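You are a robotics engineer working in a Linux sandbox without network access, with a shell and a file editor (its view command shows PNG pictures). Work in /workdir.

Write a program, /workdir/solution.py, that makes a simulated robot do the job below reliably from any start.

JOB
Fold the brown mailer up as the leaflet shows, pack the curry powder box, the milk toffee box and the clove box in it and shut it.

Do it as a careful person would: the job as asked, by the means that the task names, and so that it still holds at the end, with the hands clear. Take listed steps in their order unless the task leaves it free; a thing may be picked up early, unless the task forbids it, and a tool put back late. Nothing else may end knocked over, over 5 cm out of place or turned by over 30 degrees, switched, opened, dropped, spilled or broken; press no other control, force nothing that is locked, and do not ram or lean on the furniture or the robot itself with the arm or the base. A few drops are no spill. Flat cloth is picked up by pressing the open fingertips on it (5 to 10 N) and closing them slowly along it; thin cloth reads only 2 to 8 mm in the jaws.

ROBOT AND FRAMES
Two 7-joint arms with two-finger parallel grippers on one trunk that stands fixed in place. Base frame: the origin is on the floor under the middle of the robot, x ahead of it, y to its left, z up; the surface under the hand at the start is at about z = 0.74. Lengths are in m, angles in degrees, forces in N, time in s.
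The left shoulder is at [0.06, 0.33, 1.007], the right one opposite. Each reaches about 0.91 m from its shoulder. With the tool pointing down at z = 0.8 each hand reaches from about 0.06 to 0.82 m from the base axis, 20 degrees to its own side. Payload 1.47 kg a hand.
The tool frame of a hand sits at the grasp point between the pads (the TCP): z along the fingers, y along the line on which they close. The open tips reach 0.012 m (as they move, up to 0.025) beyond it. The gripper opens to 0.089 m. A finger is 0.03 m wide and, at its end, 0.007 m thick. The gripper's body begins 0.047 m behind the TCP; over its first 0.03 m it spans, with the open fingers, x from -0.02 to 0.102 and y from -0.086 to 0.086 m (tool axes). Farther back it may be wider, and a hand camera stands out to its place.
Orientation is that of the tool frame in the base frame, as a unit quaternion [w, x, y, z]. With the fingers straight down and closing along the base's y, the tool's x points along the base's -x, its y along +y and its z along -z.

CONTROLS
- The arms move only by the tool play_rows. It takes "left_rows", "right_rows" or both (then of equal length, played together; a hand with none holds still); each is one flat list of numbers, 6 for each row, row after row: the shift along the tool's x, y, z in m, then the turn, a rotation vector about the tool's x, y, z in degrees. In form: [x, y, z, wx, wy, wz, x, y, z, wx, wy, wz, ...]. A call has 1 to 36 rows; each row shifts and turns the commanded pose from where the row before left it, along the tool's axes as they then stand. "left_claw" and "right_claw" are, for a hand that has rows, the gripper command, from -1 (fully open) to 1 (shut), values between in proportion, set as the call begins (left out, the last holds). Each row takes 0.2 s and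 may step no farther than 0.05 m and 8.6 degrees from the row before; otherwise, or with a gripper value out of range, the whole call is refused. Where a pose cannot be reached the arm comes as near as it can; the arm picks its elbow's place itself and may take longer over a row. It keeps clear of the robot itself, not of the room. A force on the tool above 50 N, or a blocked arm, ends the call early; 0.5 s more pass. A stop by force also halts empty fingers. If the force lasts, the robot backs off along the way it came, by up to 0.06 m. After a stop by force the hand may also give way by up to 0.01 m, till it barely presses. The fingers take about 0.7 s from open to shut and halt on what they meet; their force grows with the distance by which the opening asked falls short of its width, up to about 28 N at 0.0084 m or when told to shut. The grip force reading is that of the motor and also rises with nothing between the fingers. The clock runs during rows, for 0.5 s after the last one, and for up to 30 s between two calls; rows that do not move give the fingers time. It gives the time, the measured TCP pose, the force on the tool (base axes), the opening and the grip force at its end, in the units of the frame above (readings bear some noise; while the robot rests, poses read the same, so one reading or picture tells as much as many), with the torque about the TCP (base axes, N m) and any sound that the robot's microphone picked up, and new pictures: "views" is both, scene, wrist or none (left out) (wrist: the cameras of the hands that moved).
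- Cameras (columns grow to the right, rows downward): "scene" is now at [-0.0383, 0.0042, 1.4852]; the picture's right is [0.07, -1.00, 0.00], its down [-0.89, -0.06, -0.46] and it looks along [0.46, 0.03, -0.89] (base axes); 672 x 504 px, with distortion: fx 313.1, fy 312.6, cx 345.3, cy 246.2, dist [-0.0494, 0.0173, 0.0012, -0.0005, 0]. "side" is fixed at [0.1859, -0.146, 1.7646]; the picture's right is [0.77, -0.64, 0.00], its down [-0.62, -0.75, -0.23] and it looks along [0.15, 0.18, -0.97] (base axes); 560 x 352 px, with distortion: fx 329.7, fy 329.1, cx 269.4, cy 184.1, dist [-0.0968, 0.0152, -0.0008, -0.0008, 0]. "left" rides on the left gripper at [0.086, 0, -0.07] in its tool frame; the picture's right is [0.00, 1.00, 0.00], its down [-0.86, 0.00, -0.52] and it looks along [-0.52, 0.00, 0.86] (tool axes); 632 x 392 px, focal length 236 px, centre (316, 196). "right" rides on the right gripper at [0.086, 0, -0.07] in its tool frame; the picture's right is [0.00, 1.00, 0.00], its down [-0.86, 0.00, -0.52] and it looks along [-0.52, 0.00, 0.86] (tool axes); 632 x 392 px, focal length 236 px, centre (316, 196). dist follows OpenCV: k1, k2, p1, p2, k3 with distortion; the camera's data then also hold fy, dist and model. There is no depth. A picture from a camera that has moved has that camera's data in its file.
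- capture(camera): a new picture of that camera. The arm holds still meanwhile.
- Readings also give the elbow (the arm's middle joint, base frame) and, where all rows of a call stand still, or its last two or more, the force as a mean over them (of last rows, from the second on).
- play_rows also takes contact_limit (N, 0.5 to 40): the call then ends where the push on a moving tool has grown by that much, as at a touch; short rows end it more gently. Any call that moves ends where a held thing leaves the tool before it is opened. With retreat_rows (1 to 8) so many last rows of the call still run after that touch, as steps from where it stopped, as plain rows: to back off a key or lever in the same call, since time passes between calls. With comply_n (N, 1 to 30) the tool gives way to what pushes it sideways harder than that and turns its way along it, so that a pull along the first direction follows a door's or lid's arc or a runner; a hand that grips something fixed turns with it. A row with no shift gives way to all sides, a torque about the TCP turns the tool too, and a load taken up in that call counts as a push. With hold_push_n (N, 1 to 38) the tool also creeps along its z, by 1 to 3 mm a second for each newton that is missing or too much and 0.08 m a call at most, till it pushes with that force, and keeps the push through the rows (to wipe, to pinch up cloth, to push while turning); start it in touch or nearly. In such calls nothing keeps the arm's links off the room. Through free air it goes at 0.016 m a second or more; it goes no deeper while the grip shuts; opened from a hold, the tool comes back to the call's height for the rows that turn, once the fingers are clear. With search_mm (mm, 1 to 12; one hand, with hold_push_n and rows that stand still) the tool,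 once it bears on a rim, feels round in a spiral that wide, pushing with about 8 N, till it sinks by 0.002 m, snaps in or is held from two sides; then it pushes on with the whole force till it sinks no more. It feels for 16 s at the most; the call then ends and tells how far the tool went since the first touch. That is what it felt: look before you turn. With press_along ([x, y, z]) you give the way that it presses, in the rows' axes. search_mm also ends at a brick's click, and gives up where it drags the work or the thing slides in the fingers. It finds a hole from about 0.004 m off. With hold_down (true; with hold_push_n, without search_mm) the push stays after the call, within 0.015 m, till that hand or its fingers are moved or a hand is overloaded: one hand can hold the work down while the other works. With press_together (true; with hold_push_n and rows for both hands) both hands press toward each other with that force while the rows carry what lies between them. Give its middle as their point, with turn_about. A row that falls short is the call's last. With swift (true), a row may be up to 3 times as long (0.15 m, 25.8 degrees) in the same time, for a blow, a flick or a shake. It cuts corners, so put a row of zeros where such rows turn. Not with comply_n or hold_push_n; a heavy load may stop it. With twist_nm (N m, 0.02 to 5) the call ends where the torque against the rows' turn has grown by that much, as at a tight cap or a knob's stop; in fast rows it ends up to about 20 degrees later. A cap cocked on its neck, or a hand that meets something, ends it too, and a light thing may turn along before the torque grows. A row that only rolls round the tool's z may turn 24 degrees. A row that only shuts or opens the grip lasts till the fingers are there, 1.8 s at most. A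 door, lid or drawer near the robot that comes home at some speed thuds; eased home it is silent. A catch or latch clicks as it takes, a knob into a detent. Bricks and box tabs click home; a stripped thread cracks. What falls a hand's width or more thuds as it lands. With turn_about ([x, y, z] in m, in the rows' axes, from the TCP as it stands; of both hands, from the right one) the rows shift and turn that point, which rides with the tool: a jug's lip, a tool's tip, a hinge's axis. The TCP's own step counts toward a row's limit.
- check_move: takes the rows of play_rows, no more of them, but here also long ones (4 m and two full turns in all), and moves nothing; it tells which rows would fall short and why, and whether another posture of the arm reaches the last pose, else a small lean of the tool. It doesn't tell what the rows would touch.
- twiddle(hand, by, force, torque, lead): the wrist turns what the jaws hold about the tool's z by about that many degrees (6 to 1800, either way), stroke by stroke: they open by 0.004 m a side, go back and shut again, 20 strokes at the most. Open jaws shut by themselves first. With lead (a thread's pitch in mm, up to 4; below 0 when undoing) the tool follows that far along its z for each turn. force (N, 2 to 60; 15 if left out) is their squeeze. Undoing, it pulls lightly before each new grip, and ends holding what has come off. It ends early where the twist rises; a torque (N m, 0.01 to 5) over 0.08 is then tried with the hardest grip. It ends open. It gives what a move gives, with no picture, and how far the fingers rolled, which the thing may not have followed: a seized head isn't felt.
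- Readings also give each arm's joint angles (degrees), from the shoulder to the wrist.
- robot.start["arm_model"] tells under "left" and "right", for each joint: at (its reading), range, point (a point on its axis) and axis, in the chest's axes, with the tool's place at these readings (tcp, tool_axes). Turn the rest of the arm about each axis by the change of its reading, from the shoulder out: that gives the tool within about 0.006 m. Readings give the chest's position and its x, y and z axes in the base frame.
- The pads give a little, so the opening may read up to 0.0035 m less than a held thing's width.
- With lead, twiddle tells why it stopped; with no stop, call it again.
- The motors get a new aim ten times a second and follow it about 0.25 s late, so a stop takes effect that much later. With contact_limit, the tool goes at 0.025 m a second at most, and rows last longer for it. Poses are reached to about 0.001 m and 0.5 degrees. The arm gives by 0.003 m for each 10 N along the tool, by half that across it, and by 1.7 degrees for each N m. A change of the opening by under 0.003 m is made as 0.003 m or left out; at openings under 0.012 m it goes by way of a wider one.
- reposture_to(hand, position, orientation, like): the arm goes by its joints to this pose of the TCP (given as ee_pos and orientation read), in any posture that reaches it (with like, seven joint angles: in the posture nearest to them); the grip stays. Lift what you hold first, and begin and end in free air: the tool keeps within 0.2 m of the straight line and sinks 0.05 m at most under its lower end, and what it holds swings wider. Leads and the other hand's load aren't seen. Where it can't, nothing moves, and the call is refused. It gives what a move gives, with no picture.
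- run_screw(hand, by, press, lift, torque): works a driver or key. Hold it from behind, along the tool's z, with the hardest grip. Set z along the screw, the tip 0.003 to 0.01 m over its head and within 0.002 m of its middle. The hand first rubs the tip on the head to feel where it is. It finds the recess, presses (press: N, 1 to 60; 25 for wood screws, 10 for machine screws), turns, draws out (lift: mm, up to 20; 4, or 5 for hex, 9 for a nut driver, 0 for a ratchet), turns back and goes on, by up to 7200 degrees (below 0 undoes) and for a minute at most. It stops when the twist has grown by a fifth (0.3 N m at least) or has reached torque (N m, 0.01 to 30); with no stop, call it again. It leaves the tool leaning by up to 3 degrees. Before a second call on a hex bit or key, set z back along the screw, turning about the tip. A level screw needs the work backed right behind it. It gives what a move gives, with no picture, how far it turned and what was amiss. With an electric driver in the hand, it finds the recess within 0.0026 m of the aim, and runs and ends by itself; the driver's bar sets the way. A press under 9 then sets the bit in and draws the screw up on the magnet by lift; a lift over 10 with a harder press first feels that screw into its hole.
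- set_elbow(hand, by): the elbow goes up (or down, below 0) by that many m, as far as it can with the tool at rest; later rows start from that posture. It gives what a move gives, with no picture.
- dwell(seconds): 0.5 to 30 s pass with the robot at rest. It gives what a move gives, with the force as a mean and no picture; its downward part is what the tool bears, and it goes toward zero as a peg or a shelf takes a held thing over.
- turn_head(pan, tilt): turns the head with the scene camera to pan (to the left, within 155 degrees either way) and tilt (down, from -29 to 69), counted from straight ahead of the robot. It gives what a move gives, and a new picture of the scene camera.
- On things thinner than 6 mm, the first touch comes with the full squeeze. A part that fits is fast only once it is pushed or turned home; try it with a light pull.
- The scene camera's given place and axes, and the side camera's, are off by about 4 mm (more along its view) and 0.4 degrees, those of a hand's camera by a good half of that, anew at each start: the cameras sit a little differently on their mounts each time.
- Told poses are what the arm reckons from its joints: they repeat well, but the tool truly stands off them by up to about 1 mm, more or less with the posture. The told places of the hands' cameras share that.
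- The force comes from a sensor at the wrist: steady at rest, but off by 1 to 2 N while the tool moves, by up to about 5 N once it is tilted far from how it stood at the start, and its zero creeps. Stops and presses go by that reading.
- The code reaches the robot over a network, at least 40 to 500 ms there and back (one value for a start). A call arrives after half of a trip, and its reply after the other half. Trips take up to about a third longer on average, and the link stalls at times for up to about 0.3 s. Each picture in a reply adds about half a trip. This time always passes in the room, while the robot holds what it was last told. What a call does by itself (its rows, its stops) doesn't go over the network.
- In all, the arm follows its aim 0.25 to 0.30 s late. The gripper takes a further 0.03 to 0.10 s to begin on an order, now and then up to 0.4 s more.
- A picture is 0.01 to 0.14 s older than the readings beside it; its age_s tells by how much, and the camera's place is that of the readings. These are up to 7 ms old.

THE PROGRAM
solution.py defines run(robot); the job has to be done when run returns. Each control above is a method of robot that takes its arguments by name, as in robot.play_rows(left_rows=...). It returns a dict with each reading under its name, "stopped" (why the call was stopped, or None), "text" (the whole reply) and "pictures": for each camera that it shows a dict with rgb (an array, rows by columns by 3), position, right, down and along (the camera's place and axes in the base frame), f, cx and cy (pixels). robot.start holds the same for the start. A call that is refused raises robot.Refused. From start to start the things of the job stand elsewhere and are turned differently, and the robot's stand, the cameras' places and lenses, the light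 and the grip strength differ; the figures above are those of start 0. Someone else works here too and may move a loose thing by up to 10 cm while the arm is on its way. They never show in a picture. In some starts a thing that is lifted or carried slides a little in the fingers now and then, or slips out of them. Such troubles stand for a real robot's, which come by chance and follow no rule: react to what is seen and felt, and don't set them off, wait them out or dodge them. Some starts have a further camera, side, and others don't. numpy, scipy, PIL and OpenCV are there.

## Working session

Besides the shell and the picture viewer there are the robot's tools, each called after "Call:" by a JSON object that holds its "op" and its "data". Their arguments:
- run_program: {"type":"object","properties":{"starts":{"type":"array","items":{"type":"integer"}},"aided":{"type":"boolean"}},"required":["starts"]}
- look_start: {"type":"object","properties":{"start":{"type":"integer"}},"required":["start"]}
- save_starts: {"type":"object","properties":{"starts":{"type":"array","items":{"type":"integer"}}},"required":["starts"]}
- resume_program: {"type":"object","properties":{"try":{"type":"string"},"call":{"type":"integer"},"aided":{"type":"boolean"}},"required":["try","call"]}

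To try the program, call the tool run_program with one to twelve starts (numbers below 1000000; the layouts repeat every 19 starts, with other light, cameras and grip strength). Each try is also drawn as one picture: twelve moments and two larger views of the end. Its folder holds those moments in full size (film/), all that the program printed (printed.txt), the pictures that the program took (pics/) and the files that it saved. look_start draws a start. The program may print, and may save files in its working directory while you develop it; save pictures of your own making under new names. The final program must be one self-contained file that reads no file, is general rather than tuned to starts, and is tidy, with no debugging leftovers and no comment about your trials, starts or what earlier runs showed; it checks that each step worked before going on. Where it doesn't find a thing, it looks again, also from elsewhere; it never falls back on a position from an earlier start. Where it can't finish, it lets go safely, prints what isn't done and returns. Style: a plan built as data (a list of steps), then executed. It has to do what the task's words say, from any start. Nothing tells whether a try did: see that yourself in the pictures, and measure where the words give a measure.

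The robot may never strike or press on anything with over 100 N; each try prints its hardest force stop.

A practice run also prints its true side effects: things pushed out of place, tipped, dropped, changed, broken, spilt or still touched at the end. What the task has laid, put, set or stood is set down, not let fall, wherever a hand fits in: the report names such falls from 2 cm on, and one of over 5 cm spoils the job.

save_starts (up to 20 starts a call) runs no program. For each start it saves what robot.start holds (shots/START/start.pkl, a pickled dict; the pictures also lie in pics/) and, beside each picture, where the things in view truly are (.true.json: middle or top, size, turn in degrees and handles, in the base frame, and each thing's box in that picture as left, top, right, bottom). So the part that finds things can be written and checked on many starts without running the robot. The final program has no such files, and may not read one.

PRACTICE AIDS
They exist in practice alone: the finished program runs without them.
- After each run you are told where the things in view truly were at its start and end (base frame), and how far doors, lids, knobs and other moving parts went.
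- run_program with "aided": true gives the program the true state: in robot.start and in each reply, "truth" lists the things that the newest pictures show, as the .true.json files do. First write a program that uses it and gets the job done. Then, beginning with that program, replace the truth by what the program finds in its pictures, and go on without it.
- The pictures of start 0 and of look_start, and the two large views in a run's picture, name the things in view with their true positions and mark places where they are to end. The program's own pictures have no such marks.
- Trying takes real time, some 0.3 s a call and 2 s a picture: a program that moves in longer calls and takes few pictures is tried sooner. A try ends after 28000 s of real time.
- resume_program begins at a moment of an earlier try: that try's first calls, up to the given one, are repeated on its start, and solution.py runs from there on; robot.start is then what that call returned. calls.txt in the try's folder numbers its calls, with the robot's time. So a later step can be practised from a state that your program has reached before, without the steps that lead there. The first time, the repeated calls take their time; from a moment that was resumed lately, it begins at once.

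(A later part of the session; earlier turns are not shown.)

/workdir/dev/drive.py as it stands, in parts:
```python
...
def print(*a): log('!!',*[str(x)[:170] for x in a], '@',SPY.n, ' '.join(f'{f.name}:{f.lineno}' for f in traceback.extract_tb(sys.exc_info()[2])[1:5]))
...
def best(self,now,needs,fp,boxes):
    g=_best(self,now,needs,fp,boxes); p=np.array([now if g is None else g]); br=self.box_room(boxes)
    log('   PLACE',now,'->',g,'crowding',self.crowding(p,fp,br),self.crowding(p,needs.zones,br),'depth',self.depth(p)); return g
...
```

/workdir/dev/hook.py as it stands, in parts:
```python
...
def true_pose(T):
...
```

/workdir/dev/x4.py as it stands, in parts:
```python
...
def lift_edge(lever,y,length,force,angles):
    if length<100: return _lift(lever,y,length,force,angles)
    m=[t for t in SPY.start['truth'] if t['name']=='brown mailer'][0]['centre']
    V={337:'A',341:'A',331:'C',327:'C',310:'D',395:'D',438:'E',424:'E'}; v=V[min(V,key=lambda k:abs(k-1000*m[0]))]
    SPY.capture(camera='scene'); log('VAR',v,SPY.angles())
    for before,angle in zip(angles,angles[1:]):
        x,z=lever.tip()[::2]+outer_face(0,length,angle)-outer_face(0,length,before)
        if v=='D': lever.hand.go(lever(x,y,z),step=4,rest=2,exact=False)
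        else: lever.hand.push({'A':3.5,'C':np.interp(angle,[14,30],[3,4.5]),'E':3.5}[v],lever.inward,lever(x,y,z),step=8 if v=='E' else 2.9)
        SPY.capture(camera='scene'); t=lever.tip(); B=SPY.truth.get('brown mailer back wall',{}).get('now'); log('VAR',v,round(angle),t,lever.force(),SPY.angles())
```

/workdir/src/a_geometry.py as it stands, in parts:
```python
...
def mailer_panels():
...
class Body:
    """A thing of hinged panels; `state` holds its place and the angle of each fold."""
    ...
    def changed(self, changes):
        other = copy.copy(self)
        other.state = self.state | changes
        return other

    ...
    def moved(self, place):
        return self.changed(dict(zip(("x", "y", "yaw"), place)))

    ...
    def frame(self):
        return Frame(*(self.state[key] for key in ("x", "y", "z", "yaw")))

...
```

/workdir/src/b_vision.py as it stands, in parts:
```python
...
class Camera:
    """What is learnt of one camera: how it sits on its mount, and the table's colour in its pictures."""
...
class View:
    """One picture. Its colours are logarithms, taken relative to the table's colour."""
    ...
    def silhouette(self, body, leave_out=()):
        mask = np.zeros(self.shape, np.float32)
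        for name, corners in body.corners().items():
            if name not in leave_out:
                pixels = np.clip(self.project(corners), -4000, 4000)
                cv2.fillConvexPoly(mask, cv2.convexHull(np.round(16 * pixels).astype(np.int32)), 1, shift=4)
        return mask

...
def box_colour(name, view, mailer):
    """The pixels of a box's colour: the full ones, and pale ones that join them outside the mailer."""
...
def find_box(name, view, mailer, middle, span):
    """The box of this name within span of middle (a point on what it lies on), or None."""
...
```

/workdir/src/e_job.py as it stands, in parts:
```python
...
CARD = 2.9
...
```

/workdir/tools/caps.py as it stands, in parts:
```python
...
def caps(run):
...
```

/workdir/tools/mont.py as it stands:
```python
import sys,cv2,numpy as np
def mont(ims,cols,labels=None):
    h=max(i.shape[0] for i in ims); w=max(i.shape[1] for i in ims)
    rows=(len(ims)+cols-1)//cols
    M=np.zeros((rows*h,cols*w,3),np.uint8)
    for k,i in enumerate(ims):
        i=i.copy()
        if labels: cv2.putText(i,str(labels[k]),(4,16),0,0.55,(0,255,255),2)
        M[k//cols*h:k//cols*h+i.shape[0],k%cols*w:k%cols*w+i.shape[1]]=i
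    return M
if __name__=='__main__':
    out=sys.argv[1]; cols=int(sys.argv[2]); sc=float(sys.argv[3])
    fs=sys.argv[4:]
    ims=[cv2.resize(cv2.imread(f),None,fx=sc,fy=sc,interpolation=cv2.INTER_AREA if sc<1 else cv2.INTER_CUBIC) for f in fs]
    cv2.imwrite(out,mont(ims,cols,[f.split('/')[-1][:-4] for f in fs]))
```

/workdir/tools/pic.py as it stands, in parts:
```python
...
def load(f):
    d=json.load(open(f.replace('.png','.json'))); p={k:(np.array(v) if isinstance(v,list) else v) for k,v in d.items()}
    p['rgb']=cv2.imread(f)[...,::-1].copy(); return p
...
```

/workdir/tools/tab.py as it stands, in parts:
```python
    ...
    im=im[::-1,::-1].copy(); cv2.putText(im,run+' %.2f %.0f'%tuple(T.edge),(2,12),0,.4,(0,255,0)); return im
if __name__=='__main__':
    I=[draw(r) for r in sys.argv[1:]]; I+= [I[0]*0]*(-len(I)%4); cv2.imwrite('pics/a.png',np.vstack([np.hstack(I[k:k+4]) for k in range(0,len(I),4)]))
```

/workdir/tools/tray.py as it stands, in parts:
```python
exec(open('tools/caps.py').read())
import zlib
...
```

```bash
cd /workdir && cat > /tmp/neck.py <<'EOF'
import sys,pickle,glob,numpy as np
sys.path.insert(0,'/workdir/tools'); import kin
def neck(e,w):
    d=w[:2]-e[:2]; t=np.clip(-(e[:2]@d)/(d@d),0,1); return 1000*np.linalg.norm(e[:2]+t*d)
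out=[]
for f in sorted(glob.glob('/workdir/runs/05[78]_start*/track.pkl')):
    T=pickle.load(open(f,'rb')); best={}
    for n,who,h,pose,gap,J,e,m in T:
        P=kin.ARM[h].fk(J)[3]; d=neck(P[3],P[5])
        if d<85 and d<best.get((who,h),(99,))[0]: best[who,h]=(d,n,e[2])
    print(f.split('/')[3],' '.join(f'{w[:12]}:{h[0]}{d:.0f}@{n}(z{1000*z:.0f})' for (w,h),(d,n,z) in sorted(best.items(),key=lambda a:a[1][0])[:4]))
EOF
python3 /tmp/neck.py
```

```text
057_start0 grip_front_w:r45@139(z1206) pin:r47@228(z1071) grasp:r52@141(z1223) fold_ears:r55@241(z1098)
057_start10 hold_front_w:r39@274(z1091) grasp:r39@273(z1091) let_go_of_wa:r40@293(z1092) perch:r49@137(z1110)
057_start11 hold_front_w:r29@225(z1050) grasp:r29@224(z1050) let_go_of_wa:r29@244(z1052) grip_front_w:r46@209(z1158)
057_start12 hold_front_w:r49@245(z1051) grasp:r49@246(z1051) let_go_of_wa:r49@266(z1053) pin:r54@211(z1086)
057_start14 let_go_of_wa:r25@259(z1053) grasp:r25@238(z1053) hold_front_w:r25@237(z1053) grip_front_w:r34@176(z1143)
057_start15 pin:r56@240(z1079) grasp:r59@287(z1090) hold_front_w:r59@286(z1090) let_go_of_wa:r59@307(z1092)
057_start16 grasp:r31@250(z1061) hold_front_w:r31@249(z1061) let_go_of_wa:r31@271(z1062) grip_front_w:r41@130(z1175)
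057_start17 hold_front_w:r29@240(z1048) grasp:r29@241(z1049) let_go_of_wa:r30@261(z1051) pin:r37@206(z1065)
057_start18 grasp:r25@196(z1041) hold_front_w:r25@195(z1041) let_go_of_wa:r25@216(z1041) pin:r34@163(z1058)
057_start5 pry:r41@40(z1181) make_room:r43@66(z1186) grasp:r43@124(z1190) grip_front_w:r43@123(z1190)
057_start6 hold_front_w:r29@223(z1043) let_go_of_wa:r30@244(z1044) grasp:r30@224(z1043) pry:r36@40(z1167)
057_start7 hold_front_w:r50@216(z1059) grasp:r50@217(z1059) let_go_of_wa:r51@237(z1061) grip_front_w:r64@118(z1182)
058_start0 grip_front_w:r64@137(z1211) grasp:r64@138(z1211) let_go:r64@139(z1211)
058_start1 hold_front_w:r49@223(z1096) grasp:r49@222(z1096) let_go_of_wa:r50@243(z1098) grip_front_w:r54@119(z1196)
058_start10 hold_front_w:r31@233(z1054) grasp:r31@232(z1053) let_go_of_wa:r31@252(z1055) perch:r50@123(z1108)
058_start11 grasp:r28@230(z1052) hold_front_w:r29@231(z1053) let_go_of_wa:r29@250(z1054) grip_front_w:r46@214(z1159)
058_start12 grasp:r48@194(z1050) hold_front_w:r48@195(z1050) let_go_of_wa:r49@214(z1052) pin:r54@161(z1085)
058_start14 let_go_of_wa:r24@253(z1052) hold_front_w:r24@233(z1051) grasp:r24@232(z1051) grip_front_w:r41@216(z1137)
058_start16 grasp:r39@132(z1179) grip_front_w:r39@131(z1178) hold_front_w:r39@247(z1118) let_go_of_wa:r39@267(z1118)
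058_start2 grasp:r38@123(z1167) grip_front_w:r39@122(z1167) make_room:r41@68(z1169) hold_front_w:r46@265(z1108)
058_start3 hold_front_w:r33@248(z1053) grasp:r33@247(z1053) let_go_of_wa:r34@267(z1055) grip_front_w:r36@120(z1173)
058_start4 grasp:r29@204(z1048) hold_front_w:r29@203(z1048) let_go_of_wa:r29@224(z1049) pin:r38@171(z1065)
058_start5 hold_front_w:r32@218(z1075) grasp:r32@217(z1075) let_go_of_wa:r32@237(z1076) pry:r40@40(z1180)
058_start7 hold_front_w:r50@220(z1060) grasp:r50@221(z1059) let_go_of_wa:r50@241(z1062) pin:r53@176(z1072)
```

```bash
cd /workdir && cat > /tmp/neck.py <<'EOF'
import sys,pickle,glob,numpy as np
E=[]
for f in sorted(glob.glob('/workdir/runs/05[5678]_start*/track.pkl')):
    for n,who,h,pose,gap,J,e,m in pickle.load(open(f,'rb')):
        if abs(e[1])<.16: E.append((*(1000*e),f.split('/')[3],who,h,n,m))
for lo in range(-200,140,20):
    c=[e for e in E if lo<=e[0]<lo+20]
    if c: b=min(c,key=lambda e:abs(e[1])); print(lo,len(c),np.round(b[:3]),*b[3:7],np.round(b[7]))
EOF
python3 /tmp/neck.py; grep -h "check_move\|clear of\|itself" runs/*/log.txt runs/*/printed.txt 2>/dev/null | cut -c1-200 | sort | uniq -c | sort -rn | head -5; python3 -c "
import pickle; S=pickle.load(open('/workdir/shots/9/start.pkl','rb')); print(S['arm_model'].keys(), S['arm_model']['right']['range'])"
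```

```text
-160 1 [-150.  158. 1129.] 057_start16 raise_back_wall left 112 [300. 229.   1.]
-140 7 [-124. -143. 1148.] 058_start7 raise_back_wall right 75 [327. 154.  -4.]
-120 28 [-107. -110. 1118.] 058_start2 fold_ear right 142 [348. 158. -12.]
-100 152 [ -82.  -72. 1051.] 057_start12 hold_front_wall right 245 [387.  89.   1.]
-80 255 [ -61.  -62. 1054.] 058_start3 hold_front_wall right 246 [387. 159.   4.]
-60 344 [ -40.  -54. 1058.] 057_start18 pin right 163 [381. 188.  -0.]
-40 266 [ -31.  -50. 1053.] 057_start14 hold_front_wall right 237 [388. 237.   0.]
-20 102 [-1.000e+00 -6.600e+01  1.129e+03] 057_start17 fold_ear right 175 [390. 178.  -0.]
0 99 [ 1.000e+00 -5.700e+01  1.111e+03] 058_start4 fold_ear right 141 [391. 177.  -0.]
20 130 [  32.  -69. 1148.] 058_start4 pry right 40 [439. 212. -23.]
40 182 [  56.  -59. 1131.] 058_start4 pry right 45 [439. 212. -23.]
60 335 [  78.  -77. 1163.] 057_start14 lock_side_wall right 347 [433. 248.  -8.]
80 87 [  86.  -68. 1146.] 058_start3 fold_ear right 139 [438. 156.   4.]
100 53 [ 104.  -70. 1144.] 057_start14 fold_left_wall right 264 [388. 238.   0.]
120 15 [ 122.  -78. 1153.] 057_start16 fold_left_wall right 276 [392. 192.   8.]
dict_keys(['left', 'right']) [[-175.0, 175.0], [-116.0, 118.0], [-175.0, 175.0], [-3.0, 181.0], [-175.0, 175.0], [-95.0, 178.0], [-175.0, 175.0]]
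```

```bash
cd /workdir && python3 - <<'EOF'
import pickle,glob,numpy as np
for f in sorted(glob.glob('/workdir/runs/05[78]_start*/track.pkl')):
    T=pickle.load(open(f,'rb'))
    c=[t for t in T if t[1]=='fold_left_wall' and t[2]=='right'][:1]+[t for t in T if t[1]=='hold_front_wall'][:1]
    if c: print(f.split('/')[3],np.round(c[0][7]).astype(int),*[f'{np.round(t[5]).astype(int)} e{np.round(1000*t[6]).astype(int)}' for t in c])
EOF
```

```text
057_start10 [366 148   0] [-53 -76  66 117  66 104  94] e[ -70  -78 1099] [-48 -68  89 119  76  79 103] e[ -81  -93 1119]
057_start11 [396 185   0] [-58 -68  74 108  63  98  99] e[ -40  -78 1130] [-57 -76  87 108  81  87 105] e[ -50  -63 1080]
057_start12 [387  89   1] [-53 -70  66 124  60  98  86] e[ -65  -87 1125] [-49 -78  82 126  81  89  93] e[ -87  -81 1077]
057_start14 [388 237   0] [-60 -67  77  99  66  98 106] e[ -28  -74 1131] [-61 -76  90  98  81  86 112] e[ -33  -57 1080]
057_start15 [368  81   4] [-49 -68  65 127  57  95  84] e[ -77 -102 1140] [-45 -70  83 130  76  82  90] e[ -97 -101 1114]
057_start16 [391 190   8] [-60 -66  75 106  63  96  91] e[ -28  -77 1137] [-58 -74  89 108  80  85  97] e[ -46  -65 1091]
057_start17 [394 178   0] [-58 -69  72 109  64  99  98] e[ -41  -77 1127] [-56 -77  86 110  82  87 103] e[ -55  -65 1077]
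057_start18 [382 189   0] [-56 -71  72 109  65 100  99] e[ -50  -77 1119] [-55 -78  86 109  83  89 106] e[ -60  -65 1071]
057_start6 [376 168   4] [-56 -71  70 112  64 100  93] e[ -52  -78 1119] [-53 -78  84 114  83  90  99] e[ -70  -70 1071]
057_start7 [392  83   0] [-53 -69  66 124  59  97  87] e[ -63  -89 1131] [-50 -76  82 127  80  88  93] e[ -82  -80 1085]
058_start1 [370 114   0] [-53 -76  64 122  64 104  89] e[ -71  -79 1098] [-46 -68  87 124  75  79 100] e[ -87  -98 1122]
058_start10 [370 165   4] [-55 -72  69 114  65 101  92] e[ -58  -79 1114] [-51 -76  86 115  81  87  99] e[ -76  -76 1082]
058_start11 [396 191   0] [-58 -68  74 107  64  98 100] e[ -37  -77 1130] [-58 -75  88 106  81  86 106] e[ -47  -63 1083]
058_start12 [383  92   0] [-52 -71  65 124  60  99  87] e[ -67  -86 1122] [-49 -78  82 126  81  89  94] e[ -88  -81 1076]
058_start14 [385 235   0] [-60 -68  76 100  66  99 106] e[ -30  -74 1129] [-60 -76  89  98  82  86 112] e[ -36  -58 1079]
058_start16 [352 174   0] [-52 -76  67 114  67 104  98] e[ -75  -80 1096] [-48 -60  94 116  70  72 109] e[ -72 -104 1148]
058_start2 [348 189   0] [-51 -75  68 113  67 103 100] e[ -76  -83 1102] [-51 -75  68 113  68 103 100] e[ -76  -83 1102]
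058_start3 [387 159   4] [-57 -69  71 113  63  98  91] e[ -46  -79 1127] [-54 -76  86 114  82  87  97] e[ -64  -70 1081]
058_start4 [393 177   0] [-57 -69  72 110  64  99  98] e[ -44  -78 1127] [-56 -77  86 110  82  88 104] e[ -56  -65 1077]
058_start5 [365 167   0] [-53 -74  68 114  66 103  97] e[ -67  -80 1107] [-50 -75  86 115  81  86 105] e[ -82  -81 1087]
058_start7 [396  83   0] [-53 -69  66 124  59  96  87] e[ -60  -88 1132] [-50 -76  83 126  80  87  93] e[ -80  -79 1086]
```

```bash
cd /workdir && cat > /tmp/g1.py <<'EOF'
import os; os.chdir('/workdir'); exec(open('tools/caps.py').read())
import zlib
def views_of(run,ns):
    st=pickle.loads(zlib.decompress(open(f'runs/{run}/state_02.z','rb').read())); cams={}
    for s,n in((1,'left'),(-1,'right')): c=cams[n]=Camera(); c.__dict__=dict(st['hands'][s][0])
    out=[]
    for d in caps(run):
        if d['cam']!='scene' and ns(d):
            b=Body(mailer_panels(),CARD,740); b.state=dict(d['state']); b=b.moved(true_pose(d['truth'])) if 'brown mailer' in d['truth'] else b
            out.append((d,View(d['p'],cams[d['cam']],b.frame.origin),b))
    return out
if __name__=='__main__':
    ims=[]
    for d,v,b in views_of('058_start11',lambda d:d['n'] in(572,574)):
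        im=d['p']['rgb'][...,::-1].copy(); m=np.dstack([v.card*255]*3).astype(np.uint8)
        for f,col in((15,(0,0,255)),(64,(0,255,0))):
            c,_=cv2.findContours((v.silhouette(b.changed({'flap':f}))>.5).astype(np.uint8),cv2.RETR_EXTERNAL,cv2.CHAIN_APPROX_NONE); cv2.drawContours(m,c,-1,col,1)
        ims.append(np.hstack([im,m]))
    cv2.imwrite('/tmp/a.png',np.vstack(ims))
EOF
python3 /tmp/g1.py
```

```text
(no output)
```

View /tmp/a.png

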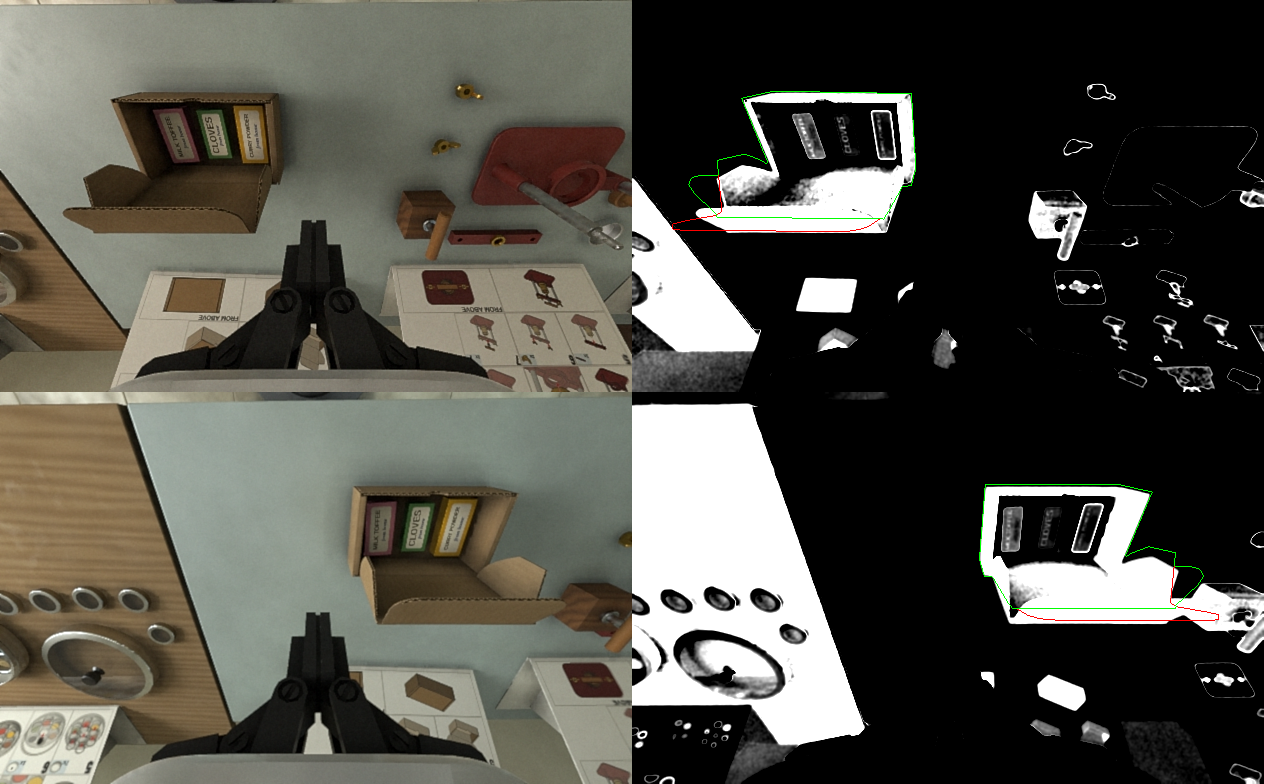

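```bash
cd /workdir && grep -h "GAUGE {'back wall': [0-9]*, 'lid" runs/058_start*/log.txt | awk '{print $4,$6}' | tr '\n' ';'; echo; for a in "1 371" "3 404" "7 384" "7 414" "5 365"; do set -- $a; echo "--- $1"; grep -B7 "^!!.*@ $2 " runs/058_start$1/log.txt | cut -c1-130 | grep -v '^!!'; awk -v n=$2 '$1+0>n && /GRASP/{print; exit} $1+0>n{f=1} f&&/GRASP/{print; exit}' runs/058_start$1/log.txt; done
```

```text
90, 24};85, 0};85, 0};78, 12};85, 0};85, 0};85, 0};85, 0};85, 0};85, 0};78, 12};85, 0};
--- 1
365 pick_up r[193. -342.3 39.1] F[-0.1 -0.2 0. ] g59.7  
366 pick_up r[194.1 -342.2 12.4] F[-0.2 -0.4 -0.3]  
367 grasp r[195. -342. 9.5] F[-0.2 -0.4 -0.1] g40.0  
368 pack r[194.2 -342.5 40.7] F[-0.2 -0.3 -0.7]  
369 pack r[3.2 -200.2 83.6] F[-0.1 -0.3 -0.9]  
   >> 370 l [384.1 146.8   0.1] err [1.1 0.4 0.1] sup 0.98 [0.2 0.3 0.2] lO=90 lTop=85 rBE=90 rFE=90 rI=96 rO=90 rTop=83
371 pack r[3.5 -123.3 83.1] F[-0. -0.7 -0.5] HELD 
   GRASP curry powder box [180.8   0.   60. ] [386.3 -26.8   0.8] err [-0.7 -0.8  0.8]
--- 3
398 grasp r[-105.8 -244.2 9.2] F[0.4 -0.3 0.2] g39.9  
399 pack r[-105.7 -244.3 40. ] F[0.1 -0.3 -0.6]  
400 pack r[2.5 -199.4 84.2] F[0.3 -0.5 -0.4]  
   >> 401 l [391.8 194.3  -0. ] err [0.4 0.3 0.1] sup 0.95 [0.2 0.4 0.2] lO=90 lTop=86 rBE=90 rFE=90 rI=98 rO=90 rTop=82
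402 pack r[3. 36.3 83.4] F[0.6 -0.5 -0.6]  
403 pack r[3.6 36.1 23.1] F[0.3 -0.5 0.7] TOUCH 
404 pack r[1.9 -196.2 83.6] F[0.5 -0.5 0.1] HELD 
   GRASP curry powder box [179.6   0.   60. ] [395.4  34.9 179.6] err [-0.6 -1.1 -0.4]
--- 7
378 pick_up r[-14.6 -333.2 62.5] F[0.1 0. 0.6] g61.9  
   GRASP milk toffee box [159.1   0.   62. ] [ 381.2 -246.5  159.1] err [0.2 0.5 0.1]
380 pick_up r[-15.2 -332.5 38.6] F[-0.1 0.1 0.4] g61.9  
381 pick_up r[-14.5 -331.4 11.7] F[-0.3 0.2 0.8]  
382 grasp r[-13.7 -332. 8.7] F[-0.2 0.3 0.6] g41.9  
383 pack r[-13.9 -332. 39.5] F[-0.2 -0.1 -0.2]  
384 pack r[-19.1 -249.5 39.2] F[-0.3 0.3 0.8] HELD 
   GRASP milk toffee box [159.   0.  62.] [ 378.4 -198.6  159. ] err [ 0.4  1.4 -0. ]
--- 7
407 pick_up r[-22.8 -281.8 169.9] F[-0.4 -0.1 0.5] g88.4  
409 pick_up r[-18.9 -286.4 63.7] F[-0.5 -0.1 0.6] g61.6  
   GRASP milk toffee box [159.   0.  62.] [ 379.2 -199.9  159. ] err [1.2 0.1 0. ]
411 pick_up r[-18.5 -285.1 39.1] F[-0.5 -0.1 1. ] g61.6  
412 pick_up r[-18.4 -285.6 12.8] F[-0.8 -0. 0.8]  
413 grasp r[-17.7 -286. 9.2] F[-0.5 0.3 0.7] g41.9  
414 pack r[-17.3 -286.2 39.5] F[-0.8 0.2 0.3] HELD 
   GRASP milk toffee box [160.8   0.   62. ] [ 377.4 -197.6  160.8] err [0.4 1.4 0.8]
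--- 5
   GRASP curry powder box [115.7   0.   60. ] [ 294.2 -125.2  115.7] err [-0.8  0.8 -0.3]
359 pick_up r[-20.1 -251.1 199.9] F[-0.2 0.4 0. ]  
360 pick_up r[-78. -320.5 171.8] F[-0.8 1.2 -0.2] g88.8  
362 pick_up r[-76.4 -322.4 62.7] F[-0.7 0.5 -0.1] g59.9  
   GRASP curry powder box [115.8   0.   60. ] [ 295.2 -126.6  115.8] err [ 0.2 -0.6 -0.2]
364 pick_up r[-75.3 -322.4 38.9] F[-0.3 -0. -0.1] g59.9  
365 pick_up r[-75.4 -321.7 24.1] F[-0.1 -0. -0.3] TOUCH 
   GRASP curry powder box [114.6   0.   60. ] [280.7 -66.3 114.6] err [-1.3  0.7 -0.4]
```

```bash
cd /workdir && awk '/^== 7 /{f=1} f' runs/058_start12/log.txt | grep -v "stand_aside\|let_go\|perch" | cut -c1-165 | head -22
```

```text
== 7 pack the curry powder box n 328 t 782
   >> 333 r [397.6 147.8  -0.3] err [ 2.3 -0.6 -0.1] sup 0.98 [0.2 0.4 0.2] lI=96 lO=90 lTop=83 rFE=90 rI=98 rO=90 rTop=81
   PLACE [397.6 147.8  -0.3] -> None crowding [0.] [0.] depth [151.1]
   >> 334 r [397.6 147.8  -0.3] err [ 2.2 -0.5 -0.2] sup 0.97 [0.2 0.4 0.2] lI=96 lO=90 lTop=83 rFE=90 rI=98 rO=90 rTop=81
   GRASP curry powder box [54.8  0.  60. ] [ 601.1 -199.7   54.8] err [-1.9  1.3  0.8]
335 pick_up r[-20.6 -250.6 200.2] F[-0.4 -0.1 0.6]  
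336 pick_up r[207. -343. 171.] F[-0.7 0.3 1.1] g88.8  
338 pick_up r[207.4 -345.2 62.8] F[-0.2 0.1 0.8] g60.0  
   >> 344 r [397.8 147.8  -0.3] err [ 2.5 -0.6 -0.2] sup 0.97 [0.2 0.3 0.2] lI=96 lO=90 lTop=83 rFE=90 rI=98 rO=90 rTop=81
   GRASP curry powder box [54.8  0.  60. ] [ 601.1 -200.3   54.8] err [-1.9  0.7  0.8]
345 pick_up r[206.5 -345.4 171.5] F[-0.1 -0. 0.6] g88.8  
347 pick_up r[208.1 -346.7 62.6] F[-0.2 0.5 0.8] g59.5  
   >> 353 r [398.1 147.7  -0.3] err [ 2.7 -0.6 -0.1] sup 0.95 [0.2 0.4 0.2] lFE=90 lI=96 lO=90 lTop=83 rI=98 rO=90 rTop=81
   GRASP curry powder box [54.9  0.  60. ] [ 601.7 -200.    54.9] err [-1.3  1.   0.9]
354 pick_up r[207.5 -343.6 171.4] F[-0.3 0.1 1. ] g88.8  
356 pick_up r[208.8 -348.6 62.5] F[-0.2 0.1 0.8] g59.5  
   >> 362 r [398.1 147.9  -0.4] err [ 2.8 -0.4 -0.2] sup 0.96 [0.2 0.4 0.2] lFE=90 lI=96 lO=90 lTop=83 rI=98 rO=90 rTop=81
   GRASP curry powder box [55.5  0.  60. ] [ 601.3 -200.1   55.5] err [-1.7  0.9  1.5]
363 pick_up r[206.8 -343.8 171.7] F[-0.2 0.5 0.7] g88.8  
365 pick_up r[206.9 -346.2 63.7] F[-0.2 0.4 1. ] g59.5  
   >> 371 r [398.  147.7  -0.2] err [ 2.6 -0.7 -0.1] sup 0.97 [0.2 0.4 0.2] lFE=90 lI=96 lO=90 lTop=83 rI=98 rO=90 rTop=81
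   GRASP curry powder box [54.5  0.  60. ] [ 600.9 -199.9   54.5] err [-2.1  1.1  0.5]
```

```bash
cd /workdir && sed -n '/^def box_colour/,$p' src/b_vision.py; cat > /tmp/g2.py <<'EOF'
exec(open('/tmp/g1.py').read().split("if __name__")[0])
ims=[]
for d,v,b in views_of('058_start12',lambda d:d['n'] in(337,339)):
    im=d['p']['rgb'][...,::-1].copy(); m=np.dstack([box_colour('curry powder box',v,b)*255]*3).astype(np.uint8)
    print(v.camera.table, find_box('curry powder box',v,b,np.array([601,-200,740.]),150))
    ims.append(np.hstack([im,m]))
cv2.imwrite('/tmp/a.png',np.vstack(ims))
EOF
python3 /tmp/g2.py
```

```text
def box_colour(name, view, mailer):
    """The pixels of a box's colour: the full ones, and pale ones that join them outside the mailer."""
    kind = BOXES[name]
    along = view.warmth * cos(kind.hue) + view.green * sin(kind.hue)
    across = view.green * cos(kind.hue) - view.warmth * sin(kind.hue)
    alike = (abs(across) < 0.07 + 0.14 * along) & (view.light > -1.6)
    full = ndimage.binary_opening(alike & (along > kind.full), np.ones((2, 2)))
    outside = cv2.dilate(view.silhouette(mailer), np.ones((5, 5))) == 0
    return ndimage.binary_propagation(full, mask=full | alike & (along > kind.pale) & outside)


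def find_box(name, view, mailer, middle, span):
    """The box of this name within span of middle (a point on what it lies on), or None."""
    kind, cell, tinted = BOXES[name], 2, box_colour(name, view, mailer)
    labels, _ = ndimage.label(cv2.dilate(tinted.astype(np.uint8), np.ones((3, 3))))
    blobs = np.zeros(view.shape, np.float32)
    for index in np.flatnonzero(np.bincount(labels[tinted], minlength=1) > 25):
        pixels = np.argwhere(tinted & (labels == index))[:, ::-1].astype(np.int32)
        cv2.fillConvexPoly(blobs, cv2.convexHull(pixels), 1)
    blobs = cv2.GaussianBlur(blobs, (0, 0), 0.8)
    grid = level_grid(middle + [0, 0, kind.height / 2], span, cell)
    labels, count = ndimage.label(sample(blobs, view.project(grid)) > 0.5)
    outline = mirrored([(-kind.length / 2, kind.width / 2), (kind.length / 2, kind.width / 2)])
    box, best = Body({"box": Panel(None, (0, 0), 0, outline)}, kind.height, middle[2]), Fit(None, 0.5, {})
    for index in range(1, count + 1):
        (x, y), sides, yaw = cv2.minAreaRect(grid[labels == index][:, :2].astype(np.float32))
        if abs(max(sides) - kind.length - 10) < 30 and abs(min(sides) - kind.width - 10) < 30:
            guess = box.changed({"x": x, "y": y, "yaw": yaw + 90 * (sides[0] < sides[1])})
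            found = fit(guess, [view], {"x": 15, "y": 15, "yaw": 20}, lambda _: (blobs, blobs), slack=2.5)
            if view.shows(found.body):
                best = max(best, found, key=lambda trial: trial.support)
    return best.body


[0.1 0.1 5. ] <__main__.Body object at 0x7f3eccae41a0>
[0.1 0.1 5. ] None
```

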